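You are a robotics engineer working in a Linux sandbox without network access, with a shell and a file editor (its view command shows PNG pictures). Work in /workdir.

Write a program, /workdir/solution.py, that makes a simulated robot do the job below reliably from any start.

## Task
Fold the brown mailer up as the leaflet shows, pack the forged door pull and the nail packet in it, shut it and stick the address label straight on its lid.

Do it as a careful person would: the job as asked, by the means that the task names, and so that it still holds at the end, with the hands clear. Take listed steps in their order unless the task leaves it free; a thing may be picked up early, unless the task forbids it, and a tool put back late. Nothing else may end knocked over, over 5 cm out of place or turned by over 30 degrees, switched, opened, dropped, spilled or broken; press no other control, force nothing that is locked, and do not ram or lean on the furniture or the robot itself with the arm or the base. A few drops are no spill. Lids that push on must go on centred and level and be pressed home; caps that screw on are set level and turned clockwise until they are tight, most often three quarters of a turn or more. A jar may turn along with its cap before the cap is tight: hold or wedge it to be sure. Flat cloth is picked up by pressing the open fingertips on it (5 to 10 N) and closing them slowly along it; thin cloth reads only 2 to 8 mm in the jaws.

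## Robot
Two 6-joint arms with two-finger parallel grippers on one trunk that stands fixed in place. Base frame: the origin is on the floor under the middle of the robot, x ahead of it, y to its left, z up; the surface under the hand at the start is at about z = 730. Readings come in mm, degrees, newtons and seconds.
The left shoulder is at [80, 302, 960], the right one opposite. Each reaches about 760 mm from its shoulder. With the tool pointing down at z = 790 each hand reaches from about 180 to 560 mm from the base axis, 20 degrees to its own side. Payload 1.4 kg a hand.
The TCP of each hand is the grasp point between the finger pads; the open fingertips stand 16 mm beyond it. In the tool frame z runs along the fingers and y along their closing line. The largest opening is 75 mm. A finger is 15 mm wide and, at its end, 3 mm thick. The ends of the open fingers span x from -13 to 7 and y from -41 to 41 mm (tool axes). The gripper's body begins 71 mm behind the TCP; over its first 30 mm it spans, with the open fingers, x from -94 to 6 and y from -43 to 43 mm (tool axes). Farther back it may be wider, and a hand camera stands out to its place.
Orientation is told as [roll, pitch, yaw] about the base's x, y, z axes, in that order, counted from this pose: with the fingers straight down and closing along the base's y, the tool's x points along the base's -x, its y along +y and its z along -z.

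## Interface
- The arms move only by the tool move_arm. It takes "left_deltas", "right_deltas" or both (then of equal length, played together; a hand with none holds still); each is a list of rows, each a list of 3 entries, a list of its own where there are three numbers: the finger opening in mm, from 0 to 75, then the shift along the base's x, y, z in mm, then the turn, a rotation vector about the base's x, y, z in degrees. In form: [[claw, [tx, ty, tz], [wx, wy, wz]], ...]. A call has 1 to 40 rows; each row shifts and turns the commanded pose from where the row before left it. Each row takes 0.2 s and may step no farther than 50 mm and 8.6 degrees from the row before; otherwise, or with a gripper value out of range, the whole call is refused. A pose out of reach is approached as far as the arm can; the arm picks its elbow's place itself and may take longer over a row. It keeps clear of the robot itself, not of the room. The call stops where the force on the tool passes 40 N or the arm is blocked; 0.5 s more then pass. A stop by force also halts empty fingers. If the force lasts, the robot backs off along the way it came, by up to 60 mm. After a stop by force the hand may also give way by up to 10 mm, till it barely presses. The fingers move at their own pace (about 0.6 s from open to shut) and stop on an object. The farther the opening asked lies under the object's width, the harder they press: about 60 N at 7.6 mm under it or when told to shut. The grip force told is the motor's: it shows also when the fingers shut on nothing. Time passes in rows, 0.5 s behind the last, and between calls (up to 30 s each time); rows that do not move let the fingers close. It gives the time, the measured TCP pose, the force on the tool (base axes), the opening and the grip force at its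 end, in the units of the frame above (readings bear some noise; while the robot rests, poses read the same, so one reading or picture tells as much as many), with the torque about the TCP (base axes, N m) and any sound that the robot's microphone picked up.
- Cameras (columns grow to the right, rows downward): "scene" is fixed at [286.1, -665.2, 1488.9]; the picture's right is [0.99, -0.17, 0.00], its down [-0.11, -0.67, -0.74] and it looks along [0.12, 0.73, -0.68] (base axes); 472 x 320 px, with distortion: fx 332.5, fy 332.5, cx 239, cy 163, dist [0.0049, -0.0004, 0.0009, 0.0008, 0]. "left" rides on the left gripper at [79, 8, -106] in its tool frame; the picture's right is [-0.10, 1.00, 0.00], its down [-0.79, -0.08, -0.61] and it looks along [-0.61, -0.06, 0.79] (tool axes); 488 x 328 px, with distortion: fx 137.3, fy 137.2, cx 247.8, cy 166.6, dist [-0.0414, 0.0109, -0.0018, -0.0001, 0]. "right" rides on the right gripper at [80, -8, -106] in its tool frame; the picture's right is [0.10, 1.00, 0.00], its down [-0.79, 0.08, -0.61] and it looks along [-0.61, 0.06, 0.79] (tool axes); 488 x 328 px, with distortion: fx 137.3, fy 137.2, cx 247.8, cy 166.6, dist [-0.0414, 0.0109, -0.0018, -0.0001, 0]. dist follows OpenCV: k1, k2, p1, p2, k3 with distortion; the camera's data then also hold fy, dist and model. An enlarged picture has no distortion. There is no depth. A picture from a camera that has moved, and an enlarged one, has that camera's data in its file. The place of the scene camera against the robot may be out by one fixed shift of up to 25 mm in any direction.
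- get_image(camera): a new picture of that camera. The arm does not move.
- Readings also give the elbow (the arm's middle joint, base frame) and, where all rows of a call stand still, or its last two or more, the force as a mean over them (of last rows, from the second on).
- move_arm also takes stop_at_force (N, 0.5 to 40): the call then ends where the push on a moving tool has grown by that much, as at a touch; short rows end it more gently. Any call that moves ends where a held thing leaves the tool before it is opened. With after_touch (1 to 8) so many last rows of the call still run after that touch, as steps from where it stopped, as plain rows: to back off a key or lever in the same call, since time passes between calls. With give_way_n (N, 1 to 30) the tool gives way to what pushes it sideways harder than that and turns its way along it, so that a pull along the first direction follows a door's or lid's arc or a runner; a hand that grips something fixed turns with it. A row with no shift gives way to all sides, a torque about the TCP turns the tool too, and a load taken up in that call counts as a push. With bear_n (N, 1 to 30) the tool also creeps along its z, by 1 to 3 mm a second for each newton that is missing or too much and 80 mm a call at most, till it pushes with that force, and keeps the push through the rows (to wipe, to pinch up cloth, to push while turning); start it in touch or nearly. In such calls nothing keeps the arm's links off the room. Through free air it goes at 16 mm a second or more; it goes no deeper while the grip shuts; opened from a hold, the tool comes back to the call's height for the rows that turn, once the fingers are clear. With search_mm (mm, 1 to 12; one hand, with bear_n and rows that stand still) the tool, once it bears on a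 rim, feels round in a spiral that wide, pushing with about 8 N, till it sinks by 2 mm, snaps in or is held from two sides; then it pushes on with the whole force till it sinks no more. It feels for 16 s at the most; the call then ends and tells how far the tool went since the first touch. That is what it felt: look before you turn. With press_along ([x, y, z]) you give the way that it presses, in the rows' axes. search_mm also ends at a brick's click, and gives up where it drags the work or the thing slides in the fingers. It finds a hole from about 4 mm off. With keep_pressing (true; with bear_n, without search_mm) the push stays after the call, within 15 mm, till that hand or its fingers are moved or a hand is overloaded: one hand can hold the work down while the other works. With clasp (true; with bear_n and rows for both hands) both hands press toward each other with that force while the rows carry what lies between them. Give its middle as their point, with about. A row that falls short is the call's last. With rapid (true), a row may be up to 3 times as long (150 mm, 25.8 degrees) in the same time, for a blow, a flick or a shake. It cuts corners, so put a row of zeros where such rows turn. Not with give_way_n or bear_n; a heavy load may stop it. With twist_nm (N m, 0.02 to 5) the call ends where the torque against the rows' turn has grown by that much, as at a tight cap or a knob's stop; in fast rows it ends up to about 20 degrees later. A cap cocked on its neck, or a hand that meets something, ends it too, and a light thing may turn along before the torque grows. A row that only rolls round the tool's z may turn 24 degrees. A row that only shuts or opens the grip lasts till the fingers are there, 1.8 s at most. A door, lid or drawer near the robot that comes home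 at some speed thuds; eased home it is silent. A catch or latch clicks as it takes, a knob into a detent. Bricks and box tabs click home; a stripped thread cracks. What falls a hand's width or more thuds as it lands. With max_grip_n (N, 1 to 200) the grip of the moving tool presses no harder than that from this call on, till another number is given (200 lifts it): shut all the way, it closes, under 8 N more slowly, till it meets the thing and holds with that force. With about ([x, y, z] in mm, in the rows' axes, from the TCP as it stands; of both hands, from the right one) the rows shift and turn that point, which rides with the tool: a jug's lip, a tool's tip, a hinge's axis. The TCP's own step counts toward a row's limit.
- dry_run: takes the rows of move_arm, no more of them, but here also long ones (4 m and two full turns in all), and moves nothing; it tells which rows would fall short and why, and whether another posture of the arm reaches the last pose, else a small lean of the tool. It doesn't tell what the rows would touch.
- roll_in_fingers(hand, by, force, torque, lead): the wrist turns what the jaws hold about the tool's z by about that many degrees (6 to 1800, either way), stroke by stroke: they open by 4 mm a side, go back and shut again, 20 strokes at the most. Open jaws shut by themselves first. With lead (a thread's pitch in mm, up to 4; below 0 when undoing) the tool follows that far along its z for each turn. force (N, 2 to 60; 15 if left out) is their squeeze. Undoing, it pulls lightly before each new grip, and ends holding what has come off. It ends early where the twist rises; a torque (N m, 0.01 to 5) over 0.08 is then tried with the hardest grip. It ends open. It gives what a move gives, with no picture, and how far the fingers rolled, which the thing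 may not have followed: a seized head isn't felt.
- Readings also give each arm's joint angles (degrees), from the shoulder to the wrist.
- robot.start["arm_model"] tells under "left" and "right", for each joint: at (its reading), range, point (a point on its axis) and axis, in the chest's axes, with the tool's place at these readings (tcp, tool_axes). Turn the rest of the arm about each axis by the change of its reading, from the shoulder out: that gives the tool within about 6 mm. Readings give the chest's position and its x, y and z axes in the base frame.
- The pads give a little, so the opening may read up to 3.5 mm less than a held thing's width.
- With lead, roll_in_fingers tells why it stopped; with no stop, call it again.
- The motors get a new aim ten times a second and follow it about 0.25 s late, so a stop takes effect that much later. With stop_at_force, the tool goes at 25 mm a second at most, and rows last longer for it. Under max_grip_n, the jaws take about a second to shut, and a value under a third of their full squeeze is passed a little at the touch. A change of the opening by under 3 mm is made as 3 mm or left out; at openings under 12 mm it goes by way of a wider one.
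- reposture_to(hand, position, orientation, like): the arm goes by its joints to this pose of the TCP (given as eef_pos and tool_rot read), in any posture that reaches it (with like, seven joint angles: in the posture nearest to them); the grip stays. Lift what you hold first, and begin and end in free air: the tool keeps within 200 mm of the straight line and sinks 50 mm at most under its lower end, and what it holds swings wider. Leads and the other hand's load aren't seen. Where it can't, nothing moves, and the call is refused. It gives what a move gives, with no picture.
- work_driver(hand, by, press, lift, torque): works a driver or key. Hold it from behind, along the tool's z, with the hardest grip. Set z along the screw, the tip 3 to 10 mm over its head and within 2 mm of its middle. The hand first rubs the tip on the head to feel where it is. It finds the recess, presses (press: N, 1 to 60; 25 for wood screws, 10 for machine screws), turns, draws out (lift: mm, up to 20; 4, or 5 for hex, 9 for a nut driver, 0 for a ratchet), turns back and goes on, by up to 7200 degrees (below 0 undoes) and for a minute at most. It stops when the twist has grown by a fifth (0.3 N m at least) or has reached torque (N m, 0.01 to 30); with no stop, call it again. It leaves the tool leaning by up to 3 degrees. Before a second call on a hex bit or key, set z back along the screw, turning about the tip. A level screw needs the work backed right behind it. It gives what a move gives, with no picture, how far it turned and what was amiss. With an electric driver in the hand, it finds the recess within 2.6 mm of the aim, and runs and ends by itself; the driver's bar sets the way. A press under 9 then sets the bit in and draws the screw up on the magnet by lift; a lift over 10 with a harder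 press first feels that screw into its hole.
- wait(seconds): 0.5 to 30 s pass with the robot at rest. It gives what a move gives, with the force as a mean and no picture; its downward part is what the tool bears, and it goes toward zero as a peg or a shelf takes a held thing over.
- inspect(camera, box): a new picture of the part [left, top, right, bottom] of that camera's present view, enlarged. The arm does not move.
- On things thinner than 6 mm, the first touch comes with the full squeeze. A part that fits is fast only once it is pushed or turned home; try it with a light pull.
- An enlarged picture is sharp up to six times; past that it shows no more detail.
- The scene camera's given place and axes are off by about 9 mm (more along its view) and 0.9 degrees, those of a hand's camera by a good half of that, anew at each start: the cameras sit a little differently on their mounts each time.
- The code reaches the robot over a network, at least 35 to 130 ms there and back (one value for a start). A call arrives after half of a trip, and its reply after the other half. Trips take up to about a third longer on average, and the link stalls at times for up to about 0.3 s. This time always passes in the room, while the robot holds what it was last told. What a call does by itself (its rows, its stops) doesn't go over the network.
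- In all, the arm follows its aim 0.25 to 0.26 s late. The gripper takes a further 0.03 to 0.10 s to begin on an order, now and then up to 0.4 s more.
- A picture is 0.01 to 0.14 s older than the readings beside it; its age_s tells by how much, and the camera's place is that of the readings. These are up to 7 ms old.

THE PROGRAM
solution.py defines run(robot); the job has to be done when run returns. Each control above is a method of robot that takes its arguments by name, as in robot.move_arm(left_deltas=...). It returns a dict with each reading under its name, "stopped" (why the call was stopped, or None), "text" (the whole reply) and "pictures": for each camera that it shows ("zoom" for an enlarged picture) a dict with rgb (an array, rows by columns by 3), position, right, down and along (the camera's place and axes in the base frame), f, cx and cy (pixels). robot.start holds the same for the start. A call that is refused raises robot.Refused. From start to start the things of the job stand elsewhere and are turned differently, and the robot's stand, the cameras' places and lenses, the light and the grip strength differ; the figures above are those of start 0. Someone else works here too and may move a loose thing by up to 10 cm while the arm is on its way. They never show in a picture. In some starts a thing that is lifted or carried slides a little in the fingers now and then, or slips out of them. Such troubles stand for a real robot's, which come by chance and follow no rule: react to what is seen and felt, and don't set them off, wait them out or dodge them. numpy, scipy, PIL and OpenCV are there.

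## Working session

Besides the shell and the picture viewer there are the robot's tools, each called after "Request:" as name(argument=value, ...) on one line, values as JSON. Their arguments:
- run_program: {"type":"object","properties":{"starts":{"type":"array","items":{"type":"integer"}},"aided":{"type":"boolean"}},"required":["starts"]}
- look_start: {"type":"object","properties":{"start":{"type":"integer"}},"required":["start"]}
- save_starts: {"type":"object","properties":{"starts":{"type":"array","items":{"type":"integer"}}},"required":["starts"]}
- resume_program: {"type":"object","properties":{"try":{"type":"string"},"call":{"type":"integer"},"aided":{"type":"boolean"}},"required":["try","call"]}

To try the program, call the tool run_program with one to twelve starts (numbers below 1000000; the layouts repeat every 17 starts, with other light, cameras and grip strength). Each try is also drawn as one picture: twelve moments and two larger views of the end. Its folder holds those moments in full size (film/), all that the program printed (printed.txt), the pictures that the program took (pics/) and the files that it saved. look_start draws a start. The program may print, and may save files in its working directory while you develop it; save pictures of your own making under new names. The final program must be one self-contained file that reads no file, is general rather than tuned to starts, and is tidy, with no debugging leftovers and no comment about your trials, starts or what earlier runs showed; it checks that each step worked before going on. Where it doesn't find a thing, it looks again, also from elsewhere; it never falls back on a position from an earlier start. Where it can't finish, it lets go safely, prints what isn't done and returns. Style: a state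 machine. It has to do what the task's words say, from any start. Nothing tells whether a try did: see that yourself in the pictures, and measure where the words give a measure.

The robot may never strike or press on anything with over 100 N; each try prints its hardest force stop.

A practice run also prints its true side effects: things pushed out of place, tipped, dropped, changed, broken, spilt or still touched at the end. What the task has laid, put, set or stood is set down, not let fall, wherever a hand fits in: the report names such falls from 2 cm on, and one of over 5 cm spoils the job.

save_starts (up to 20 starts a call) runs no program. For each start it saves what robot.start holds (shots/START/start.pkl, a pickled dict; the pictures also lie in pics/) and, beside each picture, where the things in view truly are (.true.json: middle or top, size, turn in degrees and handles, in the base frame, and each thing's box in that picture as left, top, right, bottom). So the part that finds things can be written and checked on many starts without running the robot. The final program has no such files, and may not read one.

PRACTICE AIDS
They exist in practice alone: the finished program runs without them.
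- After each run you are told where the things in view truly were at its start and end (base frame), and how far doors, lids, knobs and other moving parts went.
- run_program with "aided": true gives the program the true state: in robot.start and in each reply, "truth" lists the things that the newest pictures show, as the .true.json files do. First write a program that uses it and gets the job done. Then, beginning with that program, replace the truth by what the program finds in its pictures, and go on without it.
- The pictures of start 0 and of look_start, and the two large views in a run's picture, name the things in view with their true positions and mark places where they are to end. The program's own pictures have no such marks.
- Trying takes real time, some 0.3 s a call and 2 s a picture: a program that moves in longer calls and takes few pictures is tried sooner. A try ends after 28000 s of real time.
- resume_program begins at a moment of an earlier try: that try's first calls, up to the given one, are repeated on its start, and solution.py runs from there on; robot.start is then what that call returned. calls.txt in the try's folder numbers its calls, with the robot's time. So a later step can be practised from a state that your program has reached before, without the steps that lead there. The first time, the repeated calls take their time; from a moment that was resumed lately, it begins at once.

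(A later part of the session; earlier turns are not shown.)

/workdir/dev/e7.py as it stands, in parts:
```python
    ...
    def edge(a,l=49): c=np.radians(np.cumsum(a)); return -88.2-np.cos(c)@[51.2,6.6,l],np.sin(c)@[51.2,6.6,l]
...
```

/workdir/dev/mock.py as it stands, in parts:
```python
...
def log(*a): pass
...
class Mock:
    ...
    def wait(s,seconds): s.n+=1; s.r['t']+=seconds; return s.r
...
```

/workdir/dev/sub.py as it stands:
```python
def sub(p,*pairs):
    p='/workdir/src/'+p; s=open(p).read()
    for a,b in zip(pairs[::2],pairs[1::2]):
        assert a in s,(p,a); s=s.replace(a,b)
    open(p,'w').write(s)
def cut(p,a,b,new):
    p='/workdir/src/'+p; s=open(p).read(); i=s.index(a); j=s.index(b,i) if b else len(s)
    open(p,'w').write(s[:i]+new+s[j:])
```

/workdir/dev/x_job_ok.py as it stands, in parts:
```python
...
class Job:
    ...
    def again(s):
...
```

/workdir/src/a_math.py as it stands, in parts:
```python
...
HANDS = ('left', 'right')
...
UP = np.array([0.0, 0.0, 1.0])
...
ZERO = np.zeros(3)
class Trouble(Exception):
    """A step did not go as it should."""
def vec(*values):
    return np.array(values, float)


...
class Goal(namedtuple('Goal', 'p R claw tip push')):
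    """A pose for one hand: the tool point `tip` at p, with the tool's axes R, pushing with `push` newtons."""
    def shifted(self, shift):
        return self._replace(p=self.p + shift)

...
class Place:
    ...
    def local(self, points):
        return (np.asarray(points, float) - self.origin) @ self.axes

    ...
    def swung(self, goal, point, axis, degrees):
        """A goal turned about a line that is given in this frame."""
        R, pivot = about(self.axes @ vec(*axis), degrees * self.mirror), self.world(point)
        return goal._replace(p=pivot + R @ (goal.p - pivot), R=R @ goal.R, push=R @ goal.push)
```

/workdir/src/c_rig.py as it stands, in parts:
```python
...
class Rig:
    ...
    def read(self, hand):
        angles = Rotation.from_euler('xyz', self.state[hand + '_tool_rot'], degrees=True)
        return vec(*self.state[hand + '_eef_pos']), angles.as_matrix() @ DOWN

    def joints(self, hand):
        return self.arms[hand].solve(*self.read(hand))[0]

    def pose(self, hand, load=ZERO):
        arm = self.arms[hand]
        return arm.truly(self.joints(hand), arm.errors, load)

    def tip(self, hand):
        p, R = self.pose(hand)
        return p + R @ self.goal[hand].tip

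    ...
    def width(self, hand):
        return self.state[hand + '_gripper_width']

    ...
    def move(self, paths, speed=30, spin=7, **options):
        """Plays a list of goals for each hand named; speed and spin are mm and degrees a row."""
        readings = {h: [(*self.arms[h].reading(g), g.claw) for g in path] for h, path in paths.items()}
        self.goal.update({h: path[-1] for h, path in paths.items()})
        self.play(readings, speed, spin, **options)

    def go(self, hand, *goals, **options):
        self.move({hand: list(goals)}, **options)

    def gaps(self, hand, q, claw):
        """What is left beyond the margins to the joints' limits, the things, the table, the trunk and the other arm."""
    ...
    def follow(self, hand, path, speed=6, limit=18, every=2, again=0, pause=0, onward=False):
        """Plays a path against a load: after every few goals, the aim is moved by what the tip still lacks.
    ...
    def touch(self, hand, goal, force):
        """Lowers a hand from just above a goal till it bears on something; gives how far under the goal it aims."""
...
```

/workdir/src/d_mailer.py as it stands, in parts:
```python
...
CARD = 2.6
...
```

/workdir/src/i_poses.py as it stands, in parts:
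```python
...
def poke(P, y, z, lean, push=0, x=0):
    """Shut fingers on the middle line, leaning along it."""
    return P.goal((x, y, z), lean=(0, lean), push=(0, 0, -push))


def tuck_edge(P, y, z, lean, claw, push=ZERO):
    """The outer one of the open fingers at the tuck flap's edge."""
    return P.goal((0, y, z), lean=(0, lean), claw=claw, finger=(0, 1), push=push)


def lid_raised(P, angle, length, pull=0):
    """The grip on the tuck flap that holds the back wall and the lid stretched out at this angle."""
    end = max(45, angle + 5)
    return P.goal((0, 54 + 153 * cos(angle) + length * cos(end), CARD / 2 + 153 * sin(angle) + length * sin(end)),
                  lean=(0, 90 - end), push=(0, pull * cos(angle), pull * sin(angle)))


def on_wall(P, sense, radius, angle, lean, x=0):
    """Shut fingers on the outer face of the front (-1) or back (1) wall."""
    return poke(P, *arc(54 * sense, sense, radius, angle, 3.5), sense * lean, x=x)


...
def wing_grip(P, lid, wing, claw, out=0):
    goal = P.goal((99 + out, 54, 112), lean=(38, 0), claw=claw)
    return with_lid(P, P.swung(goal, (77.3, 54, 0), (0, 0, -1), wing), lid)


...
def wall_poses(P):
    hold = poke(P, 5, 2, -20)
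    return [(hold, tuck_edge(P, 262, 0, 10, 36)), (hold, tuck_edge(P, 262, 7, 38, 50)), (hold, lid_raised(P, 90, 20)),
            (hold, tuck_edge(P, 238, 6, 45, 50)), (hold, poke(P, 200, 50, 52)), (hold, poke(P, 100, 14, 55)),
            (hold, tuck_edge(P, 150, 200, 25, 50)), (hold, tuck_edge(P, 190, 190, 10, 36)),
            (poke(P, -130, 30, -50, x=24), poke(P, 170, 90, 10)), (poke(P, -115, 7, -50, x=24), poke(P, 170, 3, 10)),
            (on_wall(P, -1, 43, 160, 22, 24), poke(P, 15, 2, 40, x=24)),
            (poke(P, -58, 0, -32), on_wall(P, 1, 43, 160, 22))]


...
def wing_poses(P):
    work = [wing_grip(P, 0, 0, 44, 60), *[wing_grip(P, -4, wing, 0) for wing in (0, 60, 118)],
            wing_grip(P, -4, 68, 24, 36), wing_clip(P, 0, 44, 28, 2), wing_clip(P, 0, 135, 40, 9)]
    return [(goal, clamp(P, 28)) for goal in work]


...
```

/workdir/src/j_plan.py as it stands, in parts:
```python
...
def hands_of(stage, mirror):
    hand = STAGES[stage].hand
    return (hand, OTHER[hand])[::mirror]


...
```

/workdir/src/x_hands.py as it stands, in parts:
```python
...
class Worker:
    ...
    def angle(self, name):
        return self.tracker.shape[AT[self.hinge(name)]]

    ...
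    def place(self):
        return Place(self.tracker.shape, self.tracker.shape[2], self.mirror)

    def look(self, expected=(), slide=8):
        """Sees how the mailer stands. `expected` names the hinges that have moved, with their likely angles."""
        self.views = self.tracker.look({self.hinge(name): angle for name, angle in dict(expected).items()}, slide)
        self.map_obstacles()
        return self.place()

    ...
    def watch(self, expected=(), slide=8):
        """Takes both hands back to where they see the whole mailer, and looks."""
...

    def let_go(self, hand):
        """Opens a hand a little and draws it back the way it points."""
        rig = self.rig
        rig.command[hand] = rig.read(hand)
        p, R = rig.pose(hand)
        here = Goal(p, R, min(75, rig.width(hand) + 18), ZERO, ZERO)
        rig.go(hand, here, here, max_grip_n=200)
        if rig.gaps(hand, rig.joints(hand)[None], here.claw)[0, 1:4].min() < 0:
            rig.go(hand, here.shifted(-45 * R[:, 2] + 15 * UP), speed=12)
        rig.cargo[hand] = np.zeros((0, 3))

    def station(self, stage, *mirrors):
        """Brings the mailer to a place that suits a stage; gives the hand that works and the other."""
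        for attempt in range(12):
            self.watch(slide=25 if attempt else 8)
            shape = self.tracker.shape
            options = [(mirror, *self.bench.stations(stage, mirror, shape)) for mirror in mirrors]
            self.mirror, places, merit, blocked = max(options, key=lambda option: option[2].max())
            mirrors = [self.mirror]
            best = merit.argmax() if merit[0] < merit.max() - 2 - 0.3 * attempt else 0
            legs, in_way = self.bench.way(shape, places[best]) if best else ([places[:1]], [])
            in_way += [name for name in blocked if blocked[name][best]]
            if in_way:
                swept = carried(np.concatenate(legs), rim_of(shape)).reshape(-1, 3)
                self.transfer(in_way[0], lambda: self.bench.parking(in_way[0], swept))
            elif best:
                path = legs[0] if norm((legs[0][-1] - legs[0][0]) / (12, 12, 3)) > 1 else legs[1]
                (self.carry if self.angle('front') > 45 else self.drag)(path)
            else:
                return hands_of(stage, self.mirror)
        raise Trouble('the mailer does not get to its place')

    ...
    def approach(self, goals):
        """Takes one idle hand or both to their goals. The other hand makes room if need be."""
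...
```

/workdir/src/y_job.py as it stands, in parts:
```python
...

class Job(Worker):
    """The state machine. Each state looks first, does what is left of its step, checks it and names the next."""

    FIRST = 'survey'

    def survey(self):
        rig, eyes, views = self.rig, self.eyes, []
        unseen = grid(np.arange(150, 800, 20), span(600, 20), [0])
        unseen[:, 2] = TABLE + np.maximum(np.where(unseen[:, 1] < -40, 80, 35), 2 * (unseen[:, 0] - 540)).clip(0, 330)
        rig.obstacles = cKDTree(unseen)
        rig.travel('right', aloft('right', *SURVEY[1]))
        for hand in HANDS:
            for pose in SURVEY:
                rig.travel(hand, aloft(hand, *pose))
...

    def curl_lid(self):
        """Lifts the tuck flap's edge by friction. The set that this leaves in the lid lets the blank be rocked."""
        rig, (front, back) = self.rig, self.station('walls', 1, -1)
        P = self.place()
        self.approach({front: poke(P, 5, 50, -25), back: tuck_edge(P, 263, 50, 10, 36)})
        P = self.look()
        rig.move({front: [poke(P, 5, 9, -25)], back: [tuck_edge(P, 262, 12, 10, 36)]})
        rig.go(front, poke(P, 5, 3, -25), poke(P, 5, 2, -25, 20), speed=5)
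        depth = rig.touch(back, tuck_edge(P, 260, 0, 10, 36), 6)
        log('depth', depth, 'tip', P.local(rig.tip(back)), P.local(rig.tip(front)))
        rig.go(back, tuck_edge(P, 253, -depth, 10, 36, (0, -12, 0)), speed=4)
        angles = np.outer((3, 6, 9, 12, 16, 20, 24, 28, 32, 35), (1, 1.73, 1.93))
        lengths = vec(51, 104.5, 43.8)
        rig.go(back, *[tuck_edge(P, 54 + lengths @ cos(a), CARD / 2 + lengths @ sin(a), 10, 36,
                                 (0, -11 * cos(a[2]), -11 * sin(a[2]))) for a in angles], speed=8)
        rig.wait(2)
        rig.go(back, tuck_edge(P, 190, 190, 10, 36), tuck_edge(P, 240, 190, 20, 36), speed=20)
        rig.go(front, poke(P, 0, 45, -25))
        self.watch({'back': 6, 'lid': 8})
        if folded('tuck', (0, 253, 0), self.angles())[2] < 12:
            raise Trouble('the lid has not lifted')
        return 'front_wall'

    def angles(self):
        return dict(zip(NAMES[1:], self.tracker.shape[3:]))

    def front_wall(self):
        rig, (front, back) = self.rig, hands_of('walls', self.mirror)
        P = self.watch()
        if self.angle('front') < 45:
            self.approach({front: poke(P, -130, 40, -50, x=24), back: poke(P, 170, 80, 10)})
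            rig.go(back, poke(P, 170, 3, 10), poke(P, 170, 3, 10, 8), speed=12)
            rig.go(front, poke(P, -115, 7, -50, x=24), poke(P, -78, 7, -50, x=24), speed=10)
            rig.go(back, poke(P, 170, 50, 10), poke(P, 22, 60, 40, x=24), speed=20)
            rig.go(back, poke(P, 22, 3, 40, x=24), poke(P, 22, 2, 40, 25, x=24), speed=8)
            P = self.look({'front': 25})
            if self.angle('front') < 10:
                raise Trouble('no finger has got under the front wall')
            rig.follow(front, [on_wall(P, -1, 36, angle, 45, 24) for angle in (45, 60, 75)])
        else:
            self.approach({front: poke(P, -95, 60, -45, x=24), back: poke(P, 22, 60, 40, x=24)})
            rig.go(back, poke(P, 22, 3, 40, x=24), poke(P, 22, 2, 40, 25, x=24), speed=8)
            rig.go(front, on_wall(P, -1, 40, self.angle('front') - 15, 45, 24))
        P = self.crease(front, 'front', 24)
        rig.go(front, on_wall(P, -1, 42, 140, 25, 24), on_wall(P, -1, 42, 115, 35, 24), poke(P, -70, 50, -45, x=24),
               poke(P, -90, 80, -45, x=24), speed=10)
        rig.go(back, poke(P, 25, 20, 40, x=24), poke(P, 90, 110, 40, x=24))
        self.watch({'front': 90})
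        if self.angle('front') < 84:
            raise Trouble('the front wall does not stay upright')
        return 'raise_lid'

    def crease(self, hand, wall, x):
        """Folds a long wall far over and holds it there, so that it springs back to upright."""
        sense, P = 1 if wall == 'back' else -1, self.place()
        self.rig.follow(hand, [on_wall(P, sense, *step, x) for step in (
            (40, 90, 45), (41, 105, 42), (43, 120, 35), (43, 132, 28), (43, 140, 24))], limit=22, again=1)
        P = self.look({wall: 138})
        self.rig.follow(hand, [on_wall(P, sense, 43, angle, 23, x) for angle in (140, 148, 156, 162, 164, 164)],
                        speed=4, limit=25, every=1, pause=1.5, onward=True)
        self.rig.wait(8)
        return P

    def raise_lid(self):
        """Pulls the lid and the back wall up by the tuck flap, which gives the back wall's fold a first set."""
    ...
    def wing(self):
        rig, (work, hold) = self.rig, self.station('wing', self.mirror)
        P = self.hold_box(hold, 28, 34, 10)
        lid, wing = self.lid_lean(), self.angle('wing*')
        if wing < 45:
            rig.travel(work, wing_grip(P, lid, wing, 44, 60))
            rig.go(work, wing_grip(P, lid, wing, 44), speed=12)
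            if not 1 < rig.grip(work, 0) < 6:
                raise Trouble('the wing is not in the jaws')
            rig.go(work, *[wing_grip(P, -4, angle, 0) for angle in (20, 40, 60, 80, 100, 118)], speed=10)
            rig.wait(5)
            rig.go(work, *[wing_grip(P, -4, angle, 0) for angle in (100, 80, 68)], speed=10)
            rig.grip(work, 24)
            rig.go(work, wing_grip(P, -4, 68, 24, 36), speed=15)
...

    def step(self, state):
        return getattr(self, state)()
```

```bash
cd /workdir; cat src/e_view.py src/f_fit.py src/g_eyes.py; cat dev/sub.py tr pv
```

```text
# ---------------------------------------------------------------- pictures

BENCH = grid(np.arange(280, 580, 12), np.arange(-400, 450, 12), [TABLE])


class View:
    """A picture, with the camera's place, the doubt in it, and how far each pixel sees before it meets the robot.
    A nudge is a shift and a turn of the camera."""

    def __init__(self, picture, camera, rig):
        self.camera, self.rgb = camera, picture['rgb']
        self.focus, self.centre = vec(picture['f'], picture.get('fy', picture['f'])), vec(picture['cx'], picture['cy'])
        self.distortion = vec(*picture.get('dist', [0] * 5))
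        self.position, self.axes = vec(*picture['position']), vec(picture['right'], picture['down'], picture['along']).T
        if camera in HANDS:
            p, R = rig.read(camera)
            self.joints, self.position, self.axes = rig.joints(camera), (self.position - p) @ R, R.T @ self.axes
        self.mount = self.position, turn(turn_of(self.axes))
        self.arms = {h: (rig.joints(h), rig.width(h)) for h in HANDS}
        self.load = ZERO
        self.doubt = self.depth = self.card = self.wood = None
        red, green, blue = np.log(cv2.GaussianBlur(self.rgb.astype(np.float32), (0, 0), 0.8) + 2).transpose(2, 0, 1)
        self.light, self.red, self.yellow = (red + green) / 2, red - green, green - blue
        self.gloom = np.percentile(self.light, 90) - 1.5

    def pixels(self, points, nudge=np.zeros(6)):
        seen = (points - self.position - nudge[..., None, :3]) @ (turn(nudge[..., 3:]) @ self.axes)
        x, y = (np.where(seen[..., 2] > 0.35 * norm(seen), seen[..., k], 1e4) / np.maximum(seen[..., 2], 1)
                for k in (0, 1))
        k1, k2, p1, p2, _ = self.distortion
        r2 = np.minimum(x * x + y * y, 9)
        scale = 1 + r2 * (k1 + k2 * r2) + 2 * (p1 * y.clip(-3, 3) + p2 * x.clip(-3, 3))
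        return np.stack([x * scale + p2 * r2, y * scale + p1 * r2], -1) * self.focus + self.centre

    def rays(self, pixels):
        flat = cv2.undistortPoints(((pixels - self.centre) / self.focus).reshape(-1, 1, 2), np.eye(3), self.distortion)
        return unit(np.c_[flat[:, 0], np.ones(len(flat))] @ self.axes.T).reshape(*pixels.shape[:-1], 3)

    def mask(self, centres, radii):
        rows, columns = self.light.shape
        rays = self.rays(grid(np.arange(1.5, rows, 4), np.arange(1.5, columns, 4))[:, ::-1])
        along = rays @ (centres - self.position).T
        meets = (along > 0) & (norm(centres - self.position) ** 2 - along ** 2 < radii ** 2)
        depth = np.where(meets, along, 1e4).min(1).reshape(-1, len(np.arange(1.5, columns, 4)))
        self.depth = cv2.resize(depth.astype(np.float32), (columns, rows), interpolation=cv2.INTER_NEAREST)

    def tint(self, wood):
        """Tells card from wood by colour: about 1 on card, and 0 or less on wood and all else."""
        light = sample(np.where(self.depth < 1e4, np.nan, self.light), self.pixels(BENCH))
        self.wood = vec(np.nanmedian(np.r_[light, self.gloom + 1.3]), *wood)
        red, yellow = self.red - wood[0], self.yellow - wood[1]
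        brown = np.clip((0.6 * red + 0.5 * yellow) / 0.068, -0.1, 1.25)
        self.card = (brown * np.clip((0.13 - abs(0.83 * red - 0.55 * yellow)) / 0.06, 0, 1)).astype(np.float32)


def sample(image, pixels):
    """An image's values at these pixels; not a number outside it."""
    at = pixels.reshape(-1, 2).clip(-9, 9999).astype(np.float32)
    at = np.r_[at, np.zeros((-len(at) % 1024 + 1024, 2), np.float32)].reshape(-1, 1024, 2)
    values = cv2.remap(image, at, None, cv2.INTER_LINEAR, borderValue=[np.nan] * 4)
    return values.reshape(-1, *image.shape[2:])[:pixels.size // 2].reshape(*pixels.shape[:-1], *image.shape[2:])


# ---------------------------------------------------------------- finding the mailer in pictures

# Points on the mailer's edges that one view shows: which of RIM they are, their place on the flat blank, the way
# out across the edge as the view sees it, and whether more card lies behind them.
Edges = namedtuple('Edges', 'index flat across backed')


def first_panel(origin, targets, R, t, skip):
    """The nearest panel, but for `skip`, on the ray through each target, and how far behind the target it lies."""
    start, way = apply(inverse(R), origin - t), np.einsum('pji,nj->npi', R, unit(targets - origin))
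    far = -start[:, 2] / np.where(abs(way[..., 2]) < 1e-6, 1e-6, way[..., 2])
    panels = np.arange(len(R))
    meets = (panel_at((start + far[..., None] * way).clip(-999, 999)) == panels) & (far > 0) & (panels != skip[:, None])
    far = np.where(meets, far, np.inf)
    return far.argmin(1), far.min(1) - norm(targets - origin)


def edges_of(view, shape, anywhere=False):
    R, t = frames(shape)
    own = R[RIM_PANEL]
    points, out, normal = apply(own, RIM) + t[RIM_PANEL], apply(own, RIM_OUT), own[..., 2]
    sight, far = unit(points - view.position), norm(points - view.position)
    across = unit(np.cross(np.cross(normal, out), sight))
    across *= np.where(dot(across, out) < 0, -1, 1)[:, None]
    face = CARD / 2 * np.clip(8 * dot(across, normal), -1, 1)[:, None]
    gap = np.maximum(2.5, 2 * far / view.focus[0])[:, None]
    _, cover = first_panel(view.position, points - 1.5 * out, R, t, RIM_PANEL)
    behind, depth = first_panel(view.position, points + face * normal + gap * across, R, t, RIM_PANEL)
    backed = np.isfinite(depth)
    flush = backed & (abs(dot(normal, R[behind, :, 2])) > cos(25)) & (depth * abs(dot(sight, normal)) < 6)
    flush |= (RIM_NEXT >= 0) & (norm(apply(R[RIM_NEXT], RIM + 8 * RIM_OUT) + t[RIM_NEXT] - points - 8 * out) < 3.5)
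    shown = (cover > -1) & (depth > -3 * gap[:, 0]) & ~flush
    shown &= anywhere | (sample(view.depth, view.pixels(points)) > far + 15)
    shown &= norm(np.cross(np.cross(normal, out), sight)) > 0.25
    return Edges(np.nonzero(shown)[0], (RIM + face * UP)[shown], across[shown], backed[shown])


def edge_strength(view, points, edges, nudge, reach):
    """How much each point's surroundings look like its edge, at offsets across it of up to about `reach` mm."""
    at, far = view.pixels(points, nudge), norm(points - view.position)
    along = unit(view.pixels(points + np.cross(edges.across, unit(points - view.position)), nudge) - at)
    normal = along[:, ::-1] * [1, -1]
    normal *= np.sign(dot(normal, view.pixels(points + edges.across, nudge) - at))[:, None]
    reach = np.clip(reach * view.focus[0] / np.median(far), 2.5, 40)
    step = max(0.5, reach / 14)
    offsets = span(reach + 8 * step, step)
    line = at[:, None] + offsets[:, None] * normal[:, None]
    card, light = (sum(sample(image, line + k * step * along[:, None]) for k in (-3, 0, 3)) / 3
                   for image in (view.card, view.light))
    card[~(sample(view.depth, line) > far[:, None] - 10)] = np.nan
    fall, shade = (-6.3 * ndimage.gaussian_filter1d(values, 2.5, order=1, truncate=2.4) for values in (card, light))
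    on_card = ndimage.minimum_filter1d(np.nan_to_num(card), 7) > 0.35
    strength = np.where(edges.backed[:, None], abs(shade) / 0.16 * on_card, fall)
    strength[np.isnan(fall)] = np.nan
    return at, normal, offsets[6:-6], strength[:, 6:-6]


def match(view, shape, nudge, reach):
    """Pairs the edges that a view should show with those that it does; a miss has no offset."""
    edges = edges_of(view, shape)
    if len(edges.index) < 3:
        return None
    at, normal, offsets, strength = edge_strength(view, placed(shape, RIM_PANEL[edges.index], edges.flat), edges,
                                                  nudge, reach)
    open_to_view = np.isfinite(strength[:, len(offsets) // 2]) & (sample(view.light, at - 2 * normal) > view.gloom)
    strength = np.nan_to_num(strength)
    before, here, after = strength[:, :-2], strength[:, 1:-1], strength[:, 2:]
    merit = np.where((here >= before) & (here > after) & (before > 0) & (after > 0) & (here > 0.35),
                     np.minimum(here, 1) * (1 - 0.6 * (offsets[1:-1] / offsets[-1]) ** 2), 0)
    best = np.arange(len(at)), merit.argmax(1)
    vertex = (before - after)[best] / np.minimum(2 * (before - 2 * here + after)[best], -1e-6)
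    offset = np.where(merit[best] > 0, offsets[1:-1][best[1]] + vertex * (offsets[1] - offsets[0]), np.nan)
    keep = open_to_view | np.isfinite(offset)
    return Edges(*[column[keep] for column in edges]), (at + offset[:, None] * normal)[keep], normal[keep]


class Fit:
    """The mailer's shape, and a nudge for each view, that lay its edges on those in the pictures.
    `spread` tells how far each entry of the shape may be from the guess."""

    def __init__(self, views, guess, spread, reach):
        self.views, self.guess, self.free = views, guess, np.nonzero(spread)[0]
        count = len(self.free)
        self.prior = np.diag(np.r_[spread[self.free] ** -2.0, np.zeros(6 * len(views))])
        self.slots = [np.arange(6) + count + 6 * k for k in range(len(views))]
        for view, slot in zip(views, self.slots):
            self.prior[np.ix_(slot, slot)] = np.linalg.inv(view.doubt)
        self.change, self.shape, self.nudges = np.zeros(len(self.prior)), guess.copy(), np.zeros((len(views), 6))
        while True:
            self.matches = [match(view, self.shape, nudge, reach) for view, nudge in zip(views, self.nudges)]
            for _ in range(3):
                self.improve(reach)
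            if reach < 3:
                break
            reach *= 0.75
        self.doubt = np.zeros(len(guess))
        self.doubt[self.free] = np.sqrt(np.diag(np.linalg.inv(self.evidence + self.prior)))[:count]

    def improve(self, reach):
        count = len(self.free)
        self.evidence, pull = np.zeros_like(self.prior), self.prior @ self.change
        self.expected, self.found = np.zeros((2, len(self.views), len(NAMES)))
        shapes = self.shape + 0.05 * np.r_[np.zeros((1, len(self.shape))), np.eye(len(self.shape))[self.free]]
        for k, (view, nudge, pairs) in enumerate(zip(self.views, self.nudges, self.matches)):
            if pairs is None:
                continue
            edges, targets, normal = pairs
            points = placed(shapes, RIM_PANEL[edges.index], edges.flat)
            miss = dot(np.r_[view.pixels(points, nudge), view.pixels(points[0], nudge + 0.05 * np.eye(6))] - targets,
                       normal)
            slope, miss = np.nan_to_num(miss[1:] - miss[0]).T / 0.05, np.nan_to_num(miss[0], nan=999)
            scale = view.focus[0] / norm(points[0] - view.position)
            noise = np.hypot(0.7, 0.6 * scale) * np.where(edges.backed, 1.5, 1)
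            trust = 1 / (1 + (miss / np.maximum(noise, reach * scale / 5)) ** 2) ** 1.5
            weight = trust / (2 * noise) ** 2 / max(1, reach / 4)
            slot = np.r_[np.arange(count), self.slots[k]]
            self.evidence[np.ix_(slot, slot)] += slope.T @ (slope * weight[:, None])
            pull[slot] += slope.T @ (weight * miss)
            self.expected[k], self.found[k] = (np.bincount(RIM_PANEL[edges.index], values, len(NAMES))
                                               for values in (None, abs(miss) < 1.5 * noise))
        self.change -= np.linalg.solve(self.evidence + self.prior, pull)
        self.shape[self.free] = self.guess[self.free] + self.change[:count]
        self.nudges = self.change[count:].reshape(-1, 6)

    def share(self):
        """The part of the expected edges that was found."""
        return self.found.sum() / max(self.expected.sum(), 1)


def search(views, shape, moves, width):
    """Scores shifts and turns of the whole mailer by how far card lies inside its outline and none outside."""
    score, yaws = np.zeros(len(moves)), np.unique(moves[:, 2])
    for view in views:
        edges = edges_of(view, shape, anywhere=True)
        pick = np.nonzero(~edges.backed)[0]
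        pick = pick[::len(pick) // 90 + 1]
        points = placed(shape, RIM_PANEL[edges.index[pick]], edges.flat[pick]) - shape[:3] * [1, 1, 0]
        blur = cv2.GaussianBlur(view.card, (0, 0), 0.4 * width * view.focus[0] / norm(
            view.position - vec(*shape[:2], TABLE)))
        blur[view.depth < 1e4] = np.nan
        for yaw in yaws:
            rows = moves[:, 2] == yaw
            origins = (shape[:3] + moves[rows])[:, None] * [1, 1, 0]
            inside, outside = (sample(blur, view.pixels(origins + (points + k * edges.across[pick]) @ Rz(yaw).T))
                               for k in (-width, width))
            score[rows] += np.nan_to_num(np.minimum(inside, 1 - outside) - 0.25).sum(1)
    return score


# ---------------------------------------------------------------- the cameras, and what is wrong with the arms

# The unknowns of the calibration: both arms' errors, the scene camera's nudge, and the flat blank's pose.
PART = {'left': slice(0, 30), 'right': slice(30, 60), 'scene': slice(60, 66), 'blank': slice(66, 69)}
USUAL = np.r_[USUAL_ERRORS, USUAL_ERRORS, np.zeros(9)]
SPREAD = np.r_[ERROR_SPREAD, ERROR_SPREAD, [14] * 3, [0.8] * 3, 25, 25, 5]


class Eyes:
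    """Takes pictures and knows from where. The flat blank is the pattern on which arms and cameras are measured."""

    def __init__(self, rig):
        self.rig, self.wood, self.discord = rig, {}, {}
        self.unknowns, self.covariance = USUAL.copy(), np.diag(SPREAD ** 2)

    def camera_pose(self, view, unknowns):
        errors, (position, axes) = unknowns[..., PART[view.camera]], view.mount
        if view.camera == 'scene':
            return position + errors[..., :3], turn(errors[..., 3:]) @ axes
        p, R = self.rig.arms[view.camera].truly(view.joints, errors, view.load)
        return p + apply(R, position + errors[..., MOUNT][..., :3]), R @ turn(errors[..., MOUNT][..., 3:]) @ axes

    def looseness(self, view):
        """The doubt that stays in a camera's place: the play in its arm's joints, and their give under a load."""
        doubt = np.diag([0.35] * 3 + [0.04] * 3) ** 2
        if view.camera == 'scene':
            return doubt
        arm = self.rig.arms[view.camera]
        _, _, A, P = arm.forward(view.joints)
        slack = abs(arm.errors[PLAY]) * (abs(arm.torques(view.joints)[0]) < 0.08)
        joints = vec(0.05, 0.06, 0.06, 0.12, 0.12, 0.25) * (3 if view.load.any() else 1) + slack
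        moves = np.c_[np.radians(np.cross(A, view.position - P)), A] * joints[:, None]
        return doubt + moves.T @ moves

    def locate(self, view):
        """Gives a view its camera's true place and marks what the robot hides."""
        view.position, view.axes = self.camera_pose(view, self.unknowns)
        view.doubt = self.looseness(view)
        centres, radii = [], []
        for hand, (q, width) in view.arms.items():
            arm = self.rig.arms[hand]
            q = arm.bent(q, arm.errors, view.load if hand == view.camera else ZERO)
            P = arm.forward(q)[3]
            centres += [arm.cover(q, width), np.linspace(P[1], P[2], 7), np.linspace(P[2], P[3], 7)]
            radii += [RADII + (2 if hand == view.camera else 6), np.full(14, 48)]
        centres, radii = np.concatenate(centres), np.concatenate(radii)
        apart = norm(centres - view.position) > radii + 45
        view.mask(centres[apart], radii[apart])
        if view.camera not in self.wood:
            self.wood[view.camera] = self.wood_colour([view], BENCH)
        view.tint(self.wood[view.camera])
        return view

    @staticmethod
    def wood_colour(views, points):
        colours = np.concatenate([sample(np.dstack([view.red, view.yellow, view.depth]), view.pixels(points))
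                                  for view in views])
        colours = colours[(colours[:, 2] > 9000) & (colours[:, 1] > 0.1), :2]
        if len(colours) < 20:
            return vec(0.16, 0.26)
        near = norm(colours[::7, None] - colours) < 0.02
        return colours[near[near.sum(1).argmax()]].mean(0)

    def take(self, camera):
        view = View(self.rig.robot.get_image(camera=camera)['pictures'][camera], camera, self.rig)
        if camera in HANDS and norm(self.rig.force(camera)) > 12:
            view.load = self.rig.force(camera)
        return self.locate(view)

    def vantage(self, hand, target, far, side, high=55):
        """A free pose from which a hand's camera sees a point, from about this azimuth and elevation."""
        arm = self.rig.arms[hand]
        options = grid(span(90, 15), span(24, 8), span(180, 20), (0.82, 1, 1.2))
        sight = Rz(side + options[:, 0]) @ Ry(90 - high - options[:, 1])
        R = sight @ Rz(options[:, 2]) @ DOWN @ Ry(14)
        p = target + far * options[:, 3:] * sight[..., 2] - R @ vec(80, 0, -106)
        q, room = arm.solve(p, R)
        cost = (norm(options[:, :2] / (30, 12)) + 5 * abs(options[:, 3] - 1) + norm(q - self.rig.joints(hand)) / 150
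                + (20 - room).clip(0) / 8)
        order = np.nonzero(room > 10)[0][np.argsort(cost[room > 10])]
        for first in range(0, len(order), 200):
            some = order[first:first + 200]
            for k in some[self.rig.gaps(hand, q[some], 75).min(-1) > 3][:1]:
                return Goal(p[k], R[k], 75, ZERO, ZERO)
        raise Trouble(f'no place for the {hand} hand to look from')

    def on_blank(self, view):
        """A camera's pose in the blank's frame, and its slopes by the unknowns."""
        unknowns = self.unknowns + 0.01 * np.r_[np.zeros((1, len(USUAL))), np.eye(len(USUAL))]
        position, axes = self.camera_pose(view, unknowns)
        blank = unknowns[:, PART['blank']]
        back = Rz(-blank[:, 2])
        position, axes = apply(back, position - blank * [1, 1, 0]), back @ axes
        return position[0], axes[0], np.c_[position[1:] - position[0], turn_of(axes[1:] @ axes[0].T)].T / 0.01

    def flat(self):
        return np.r_[self.unknowns[PART['blank']], np.zeros(len(AT) - 3)]

    def find_blank(self, views):
        """Searches the whole bench for the flat blank; gives the view that shows it best."""
        guess = shape_of(x=380, y=40)
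        moves = grid(span(210, 14), span(240, 14), np.arange(-180, 180, 6))
        scores = [search([view], guess, moves, 14) for view in views]
        best = np.argmax([score.max() for score in scores])
        self.unknowns[PART['blank']] = guess[:3] + moves[scores[best].argmax()]
        return views[best]

    def sight(self, view, covariance):
        """Measures a camera's pose on the blank; gives it with its doubt, or None."""
        to_blank = np.kron(np.eye(2), Rz(-self.flat()[2]))
        slopes = to_blank.T @ self.on_blank(view)[2]
        loose = self.locate(view).doubt
        view.doubt = 4 * loose + slopes @ covariance @ slopes.T
        sweep = np.c_[np.eye(3), np.radians(np.cross(UP * (TABLE - view.position[2]), np.eye(3)))]
        reach = np.clip(6 + 1.6 * np.sqrt(np.trace(sweep @ view.doubt @ sweep.T)), 8, 45)
        fit = Fit([view], self.flat(), np.zeros(len(AT)), reach)
        if fit.found.sum() < 25 or fit.share() < 0.5:
            return None
        nudge, evidence = fit.nudges[0], fit.evidence + np.diag([1e-4] * 3 + [1e-3] * 3)
        return (to_blank[:3, :3] @ (view.position + nudge[:3] - self.flat()[:3] * [1, 1, 0]),
                to_blank[:3, :3] @ turn(nudge[3:]) @ view.axes, to_blank @ (np.linalg.inv(evidence) + loose) @ to_blank.T)

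    def adjust(self, sightings, mean, prior, rounds):
        """Sets the unknowns by the sightings and by what was known before; gives their covariance."""
        for step in range(rounds):
            information, pull = prior, prior @ (self.unknowns - mean)
            for view, (position, axes, doubt) in sightings.items():
                at, turned, slopes = self.on_blank(view)
                miss, weight = np.r_[at - position, turn_of(turned @ axes.T)], np.linalg.inv(doubt)
                self.discord[view] = miss @ weight @ miss
                weight /= np.sqrt(1 + self.discord[view] / 10) if step else 1
                information, pull = information + slopes.T @ weight @ slopes, pull + slopes.T @ weight @ miss
            self.unknowns = self.unknowns - np.linalg.solve(information, pull)
        self.adopt(self.unknowns)
        return np.linalg.inv(information)

    def adopt(self, unknowns):
        self.unknowns = unknowns
        for hand in HANDS:
            self.rig.arms[hand].errors = unknowns[PART[hand]]

    def calibrate(self, views, least):
        """Measures each view on the blank in turn, and then all once more. What it finds is kept only if
        at least so many views of each hand agree."""
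        first = self.find_blank([view for view in views if view.position[2] > TABLE + 330])
        mean, covariance = self.unknowns.copy(), self.covariance.copy()
        covariance[-3:], covariance[:, -3:] = 0, 0
        covariance[-3:, -3:] = np.diag(SPREAD[-3:] ** 2)
        prior, sightings, self.discord = np.linalg.inv(covariance), {}, {}
        order = sorted(views, key=lambda view: (view is not first, view.camera == 'scene', -view.position[2]))
        for view in order:
            sighting = self.sight(view, covariance)
            if sighting:
                sightings[view] = sighting
                covariance = self.adjust(sightings, mean, prior, 2)
        sightings = {view: self.sight(view, covariance) for view in order}
        sightings = {view: sighting for view, sighting in sightings.items() if sighting}
        covariance = self.adjust(sightings, mean, prior, 4)
        if all(sum(view.camera == hand and self.discord[view] < 20 for view in sightings) >= least for hand in HANDS):
            self.covariance = covariance
            return True
        self.adopt(mean)
        return False
def sub(p,*pairs):
    p='/workdir/src/'+p; s=open(p).read()
    for a,b in zip(pairs[::2],pairs[1::2]):
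        assert a in s,(p,a); s=s.replace(a,b)
    open(p,'w').write(s)
def cut(p,a,b,new):
    p='/workdir/src/'+p; s=open(p).read(); i=s.index(a); j=s.index(b,i) if b else len(s)
    open(p,'w').write(s[:i]+new+s[j:])
#!/bin/bash
# ./tr RUN from to : compact trace
awk -v a=$2 -v b=$3 '{n=$1; sub(/^#/,"",n); if (n+0>0) c=n+0; if (c>=a && c<=b) print}' runs/$1/trace.txt | sed 's/move_arm //; s/step:[0-9]*\///; s/ [0-9]*s / /; s/\[ */[/g; s/  */ /g; s/ $//' | tr '\n' ';'; echo
#!/usr/bin/env python3
"""./pv RUN cols scale calls... : montage of logged pictures (a call number, or a-b)"""
import sys,pickle,numpy as np,cv2
from PIL import Image
L=pickle.load(open(f'/workdir/runs/{sys.argv[1]}/log.pkl','rb')); cols,sc=int(sys.argv[2]),float(sys.argv[3]); ims=[]
for a in sys.argv[4:]:
    lo,hi=int(a.split('-')[0]),int(a.split('-')[-1])
    for l in L:
        if lo<=l['n']<=hi:
            im=cv2.resize(l['pic']['rgb'],(int(488*sc),int(328*sc)),interpolation=cv2.INTER_AREA if sc<1 else cv2.INTER_CUBIC); cv2.putText(im,f"{l['n']} {l['cam']}",(3,14),0,.45,(255,255,0),1); ims.append(im)
while len(ims)%cols: ims.append(ims[0]*0)
Image.fromarray(np.vstack([np.hstack(ims[k:k+cols]) for k in range(0,len(ims),cols)])).save('/workdir/v/m.png')
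```

```bash
cd /workdir
python3 - <<'E'
exec(open('/workdir/dev/sub.py').read())
sub('i_poses.py','''def lid_raised(''','''def lid_edge(P, lid, out=0, down=0, push=0):
    """The outer one of the open fingers at a wing's edge, beside the tuck flap, with the lid raised by `lid`."""
    way = vec(-0.3, 0.95, 0)
    goal = P.goal(vec(-88, 199.5, -down) + out * way, lean=(4, 10), cam=8, claw=36, finger=(0, 1), push=-push * way)
    return P.swung(goal, (0, 105, CARD / 2), (1, 0, 0), lid)._replace(R=goal.R)


def lid_root(P, z, push=0):
    """Shut fingers on the flat back wall, in line with the push on the wing's edge."""
    return P.goal((-48, 76, z), lean=(0, -28), push=(0, 0, -push))


def lid_raised(''',
'''    return [(hold, tuck_edge(P, 262, 0, 10, 36)), (hold, tuck_edge(P, 262, 7, 38, 50)), (hold, lid_raised(P, 90, 20)),''',
'''    return [(lid_root(P, 2), lid_edge(P, 0, 10)), (lid_root(P, 2), lid_edge(P, 48)),
            (hold, tuck_edge(P, 262, 7, 38, 50)), (hold, lid_raised(P, 90, 20)),''',
'''(hold, tuck_edge(P, 150, 200, 25, 50)), (hold, tuck_edge(P, 190, 190, 10, 36)),''','''(hold, tuck_edge(P, 150, 200, 25, 50)),''')
cut('y_job.py','    def curl_lid','    def angles','''    def curl_lid(self):
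        """Lifts the lid's edge by friction. The set that this leaves in its fold lets the blank be rocked."""
        rig, (front, back) = self.rig, self.station('walls', 1, -1)
        P, lid, push = self.place(), max(0, self.angle('lid')), (16, 22, 12)[self.attempt % 3]
        self.approach({front: lid_root(P, 50), back: lid_edge(P, lid, 12).shifted(50 * UP)})
        P = self.look()
        rig.move({front: [lid_root(P, 9)], back: [lid_edge(P, lid, 9).shifted(12 * UP)]})
        rig.go(front, lid_root(P, 3), lid_root(P, 2, 28), speed=5)
        depth = rig.touch(back, lid_edge(P, 0, 7), 6)
        log('depth', depth, 'tip', P.local(rig.tip(back)), P.local(rig.tip(front)))
        rig.go(back, lid_edge(P, 0, 0, depth, push), speed=3)
        log('tip', P.local(rig.tip(back)))
        rig.go(back, lid_edge(P, 0, 0, 0, push), speed=0.7)
        log('tip', P.local(rig.tip(back)))
        rig.go(back, lid_edge(P, 3, push=push), speed=1)
        log('tip', P.local(rig.tip(back)))
        rig.go(back, *[lid_edge(P, angle, push=push) for angle in range(8, 49, 8)], speed=7)
        log('tip', P.local(rig.tip(back)), P.local(rig.tip(front)))
        self.look({'lid': 45})
        rig.go(back, lid_edge(P, 48, 30), lid_edge(P, 48, 80), speed=15)
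        rig.go(front, lid_root(P, 50))
        self.watch({'lid': 17})
        if self.angle('lid') < 10:
            raise Trouble('the lid has not lifted')
        return 'front_wall'

''')
cut('y_job.py','    def front_wall','    def crease','''    def front_wall(self):
        rig, (front, back) = self.rig, hands_of('walls', self.mirror)
        P = self.watch()
        if self.angle('front') < 45:
            self.approach({front: poke(P, -135, 40, -55, x=24), back: poke(P, 170, 80, 10)})
            rig.go(back, poke(P, 170, 3, 10), poke(P, 170, 3, 10, 12), speed=12)
            rig.go(front, poke(P, -120, 7, -55, x=24), poke(P, -76, 7, -55, x=24), speed=10)
            self.look()
            rig.go(back, poke(P, 170, 50, 10), poke(P, 22, 60, 40, x=24), speed=20)
            rig.go(back, poke(P, 22, 3, 40, x=24), poke(P, 22, 2, 40, 25, x=24), speed=8)
            P = self.look({'front': 28})
            log('tip', P.local(rig.tip(front)))
            if self.angle('front') < 10:
                raise Trouble('no finger has got under the front wall')
            rig.follow(front, [on_wall(P, -1, 30, angle, 55, 24) for angle in (25, 38, 50, 62)], every=1)
        else:
            self.approach({front: poke(P, -105, 60, -50, x=24), back: poke(P, 22, 60, 40, x=24)})
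            rig.go(back, poke(P, 22, 3, 40, x=24), poke(P, 22, 2, 40, 25, x=24), speed=8)
            rig.go(front, poke(P, -105, 20, -50, x=24), on_wall(P, -1, 32, self.angle('front') - 15, 50, 24))
        P = self.crease(front, 'front', 24)
        rig.go(front, on_wall(P, -1, 40, 140, 25, 24), on_wall(P, -1, 40, 115, 35, 24), poke(P, -70, 50, -45, x=24),
               poke(P, -90, 80, -45, x=24), speed=10)
        rig.go(back, poke(P, 25, 20, 40, x=24), poke(P, 90, 110, 40, x=24))
        self.watch({'front': 90})
        if self.angle('front') < 84:
            raise Trouble('the front wall does not stay upright')
        return 'raise_lid'

''')
sub('y_job.py','''(40, 90, 45), (41, 105, 42), (43, 120, 35), (43, 132, 28), (43, 140, 24))], limit=22, again=1)''',
'''(32, 76, 50), (33, 90, 47), (35, 105, 42), (37, 120, 35), (39, 132, 28), (40, 140, 24))], limit=22, every=1, again=1)
        log('tip', P.local(self.rig.tip(hand)))''',
'''on_wall(P, sense, 43, angle, 23, x)''','''on_wall(P, sense, 41, angle, 23, x)''',
'''        self.rig.wait(8)
        return P''','''        self.rig.wait(8)
        log('tip', P.local(self.rig.tip(hand)))
        self.look({wall: 158})
        return P''')
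cut('y_job.py','    def step(self',None,'''    def step(self, state):
        """Runs a state; after a trouble it lets go, looks afresh and names the same state again."""
        try:
            following = getattr(self, state)()
        except (Trouble, self.rig.robot.Refused) as trouble:
            log('TROUBLE', state, trouble)
            print(f'{state}: {trouble}')
            self.attempt += 1
            if self.attempt >= ATTEMPTS:
                raise
            self.let_go()
            return state
        self.attempt = 0
        return following
''')
sub('y_job.py',"class Job(Worker):","ATTEMPTS = 3\n\n\nclass Job(Worker):","    FIRST = 'survey'\n","    FIRST = 'survey'\n    attempt = 0\n")
cut('x_hands.py','    def let_go','    def station','''    def let_go(self):
        """Opens both hands a little, and draws those that are near something back the way they point."""
        rig = self.rig
        for hand in sorted(HANDS, key=lambda h: rig.goal[h].push.any()):
            rig.command[hand] = rig.read(hand)
            p, R = rig.pose(hand)
            here = Goal(p, R, min(75, rig.width(hand) + 18 * (rig.width(hand) > 1)), ZERO, ZERO)
            rig.go(hand, here, here, max_grip_n=200)
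            if rig.gaps(hand, rig.joints(hand)[None], here.claw)[0, 1:4].min() < 0:
                rig.go(hand, here.shifted(-45 * R[:, 2] + 15 * UP), speed=12)
            rig.cargo[hand] = np.zeros((0, 3))

''')
E
cat dev/mock.py | head -60
```

```text
"""kinematic dry run of src on surveyed layouts: python3 dev/mock.py START..."""
exec(open('/workdir/dev/env.py').read())
import traceback, inspect as I
from multiprocessing import Pool
def log(*a): pass
class Refused(Exception): pass
def where(): return '/'.join(f'{f.name}:{f.lineno}' for f in [f for f in traceback.extract_stack() if '/src/x' in f.filename or '/src/y' in f.filename][-2:])
class Mock:
    Refused=Refused
    def __init__(s,n):
        s.start=start_of(n); s.A={h:Arm(s.start,h) for h in HANDS}; s.n=0; s.bad={}
        s.P={h:(np.array(s.start[h+'_eef_pos']),Rotation.from_euler('xyz',s.start[h+'_tool_rot'],degrees=True).as_matrix()@DOWN) for h in s.A}
        s.r={k:v for k,v in s.start.items() if k!='arm_model'}; s.r['pictures']={}
    def move_arm(s,**k):
        s.r=dict(s.r); s.n+=1; H=[h for h in s.A if k.get(h+'_deltas')]; n=len(k[H[0]+'_deltas']); assert 1<=n<=40; w0=where()
        fr=[f.frame for f in I.stack(0) if f.function=='transfer']; wd=PACKING[fr[0].f_locals['name']].width if fr else 2
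        for i in range(n):
            for h in H:
                c,d,w=k[h+'_deltas'][i]; assert 0<=c<=75 and np.linalg.norm(d)<=50.001 and np.linalg.norm(w)<=8.6,(c,d,w)
                s.P[h]=(s.P[h][0]+d,turn(w)@s.P[h][1]); s.r[h+'_gripper_width']=max(c,wd)
            if i%2 and i<n-1: continue
            S={h:s.A[h].solve(*s.P[h]) for h in s.A}; B={h:s.A[h].cover(S[h][0],s.r[h+'_gripper_width']) for h in s.A}
            v={'gap':apart(B['left'],B['right'])+10}
            for h in H:
                v['room '+h]=S[h][1]-1; v['body '+h]=(B[h][:,0]-RADII+1000*(B[h][:,2]>980)).min()-160
                a=s.job.rig.arms[h]; v['fixed '+h]=clearance(s.fixed,a.cover(a.bent(S[h][0],a.errors),s.r[h+'_gripper_width']),RADII)
            for a,b in v.items():
                if b<0 and b<s.bad.get((w0,a),0): s.bad[w0,a]=round(b)
        for h in H:
            p,R=s.P[h]; s.r[h+'_eef_pos']=p.tolist(); s.r[h+'_tool_rot']=Rotation.from_matrix(R@DOWN).as_euler('xyz',degrees=True).tolist(); s.r[h+'_wrist_force']=[0,0,14]
        s.r['heard']='click'; s.r['t']+=.6+.2*n; return s.r
    def wait(s,seconds): s.n+=1; s.r['t']+=seconds; return s.r
def look(self,expected,slide=8):
    for k,v in expected.items(): self.shape[AT[k]]=v
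    return []
Tracker.look=look; Eyes.take=lambda s,c,*a:None
def one(n):
    global seek
    m=Mock(n); job=m.job=Job(m); rig,eyes,V,T=surveyed(n); job.eyes.adopt(eyes.unknowns); W=pickle.load(open(f'/workdir/v/map{n}.pkl','rb'))[1]; t0=time.process_time()
    job.bench=Bench(job.rig,[v for v in V if v.camera!='scene'],{k:Place(*v) for k,v in W.items()}); job.tracker=Tracker(job.eyes); m.fixed=cKDTree(job.bench.fixed())
    seek=lambda views,name,*a,**k: job.bench.places[name]; state='curl_lid'; o=[]
    for f in ('drag','carry','transfer'):
        def wrapf(*a,f=f,g=getattr(job,f),**k): o.append(f[0].upper()); return g(*a,**k)
        setattr(job,f,wrapf)
    try:
        while state!='done':
            o.append(' '+state[:2]); state=getattr(job,state)()
    except Trouble as e:
        tb=e.__traceback__
        while tb.tb_next: tb=tb.tb_next
        L=tb.tb_frame.f_locals
        if 'ends' in L: o.append(f"{L['ends']} {job.rig.gaps(L['hand'],np.linspace(*L['ends'],6),L['claw']).round()}")
        o.append(f' TROUBLE {e} {[(f.name,f.lineno) for f in traceback.extract_tb(e.__traceback__)[1:-1]]} {job.tracker.shape[:3]}')
    return f"{n} {''.join(o)} | {m.n} calls {m.r['t']:.0f}s cpu {time.process_time()-t0:.0f} {m.bad or ''}"
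for r in Pool(2).imap(one,[int(a) for a in sys.argv[1:]] or SURVEYED): print(r,flush=True)
```

```bash
cd /workdir; python3 - <<'E'
exec(open('/workdir/dev/sub.py').read())
sub('y_job.py',"P, lid, push = self.place(), max(0, self.angle('lid')), (16","P, push = self.place(), (16","lid_edge(P, lid, 12)","lid_edge(P, 0, 12)","lid_edge(P, lid, 9)","lid_edge(P, 0, 9)")
E
export OMP_NUM_THREADS=1; TRUTH=1 ./b; timeout 500 python3 dev/mock.py 6 13
```

```text
6  cuTTD fr ra ba eaC si eaC si paT paT wi TROUBLE a pose is out of reach [('wing', 243), ('travel', 127)] [440.  60. -98.] | 336 calls 652s cpu 70 
13  cuDD fr ra ba eaC si eaC si paCT paT wi wi tuC shC | 429 calls 847s cpu 41 
```

```bash
cd /workdir; python3 - <<'E'
exec(open('/workdir/dev/sub.py').read())
sub('i_poses.py',"work = [wing_grip(P, 0, 0, 44, 60), ","work = [*[wing_grip(P, lid, 0, 44, 50) for lid in (-14, 4)], ")
sub('y_job.py',"wing_grip(P, lid, wing, 44, 60)","wing_grip(P, lid, wing, 44, 50)")
E
TRUTH=1 STOP=ears ./b
```

```text
(no output)
```

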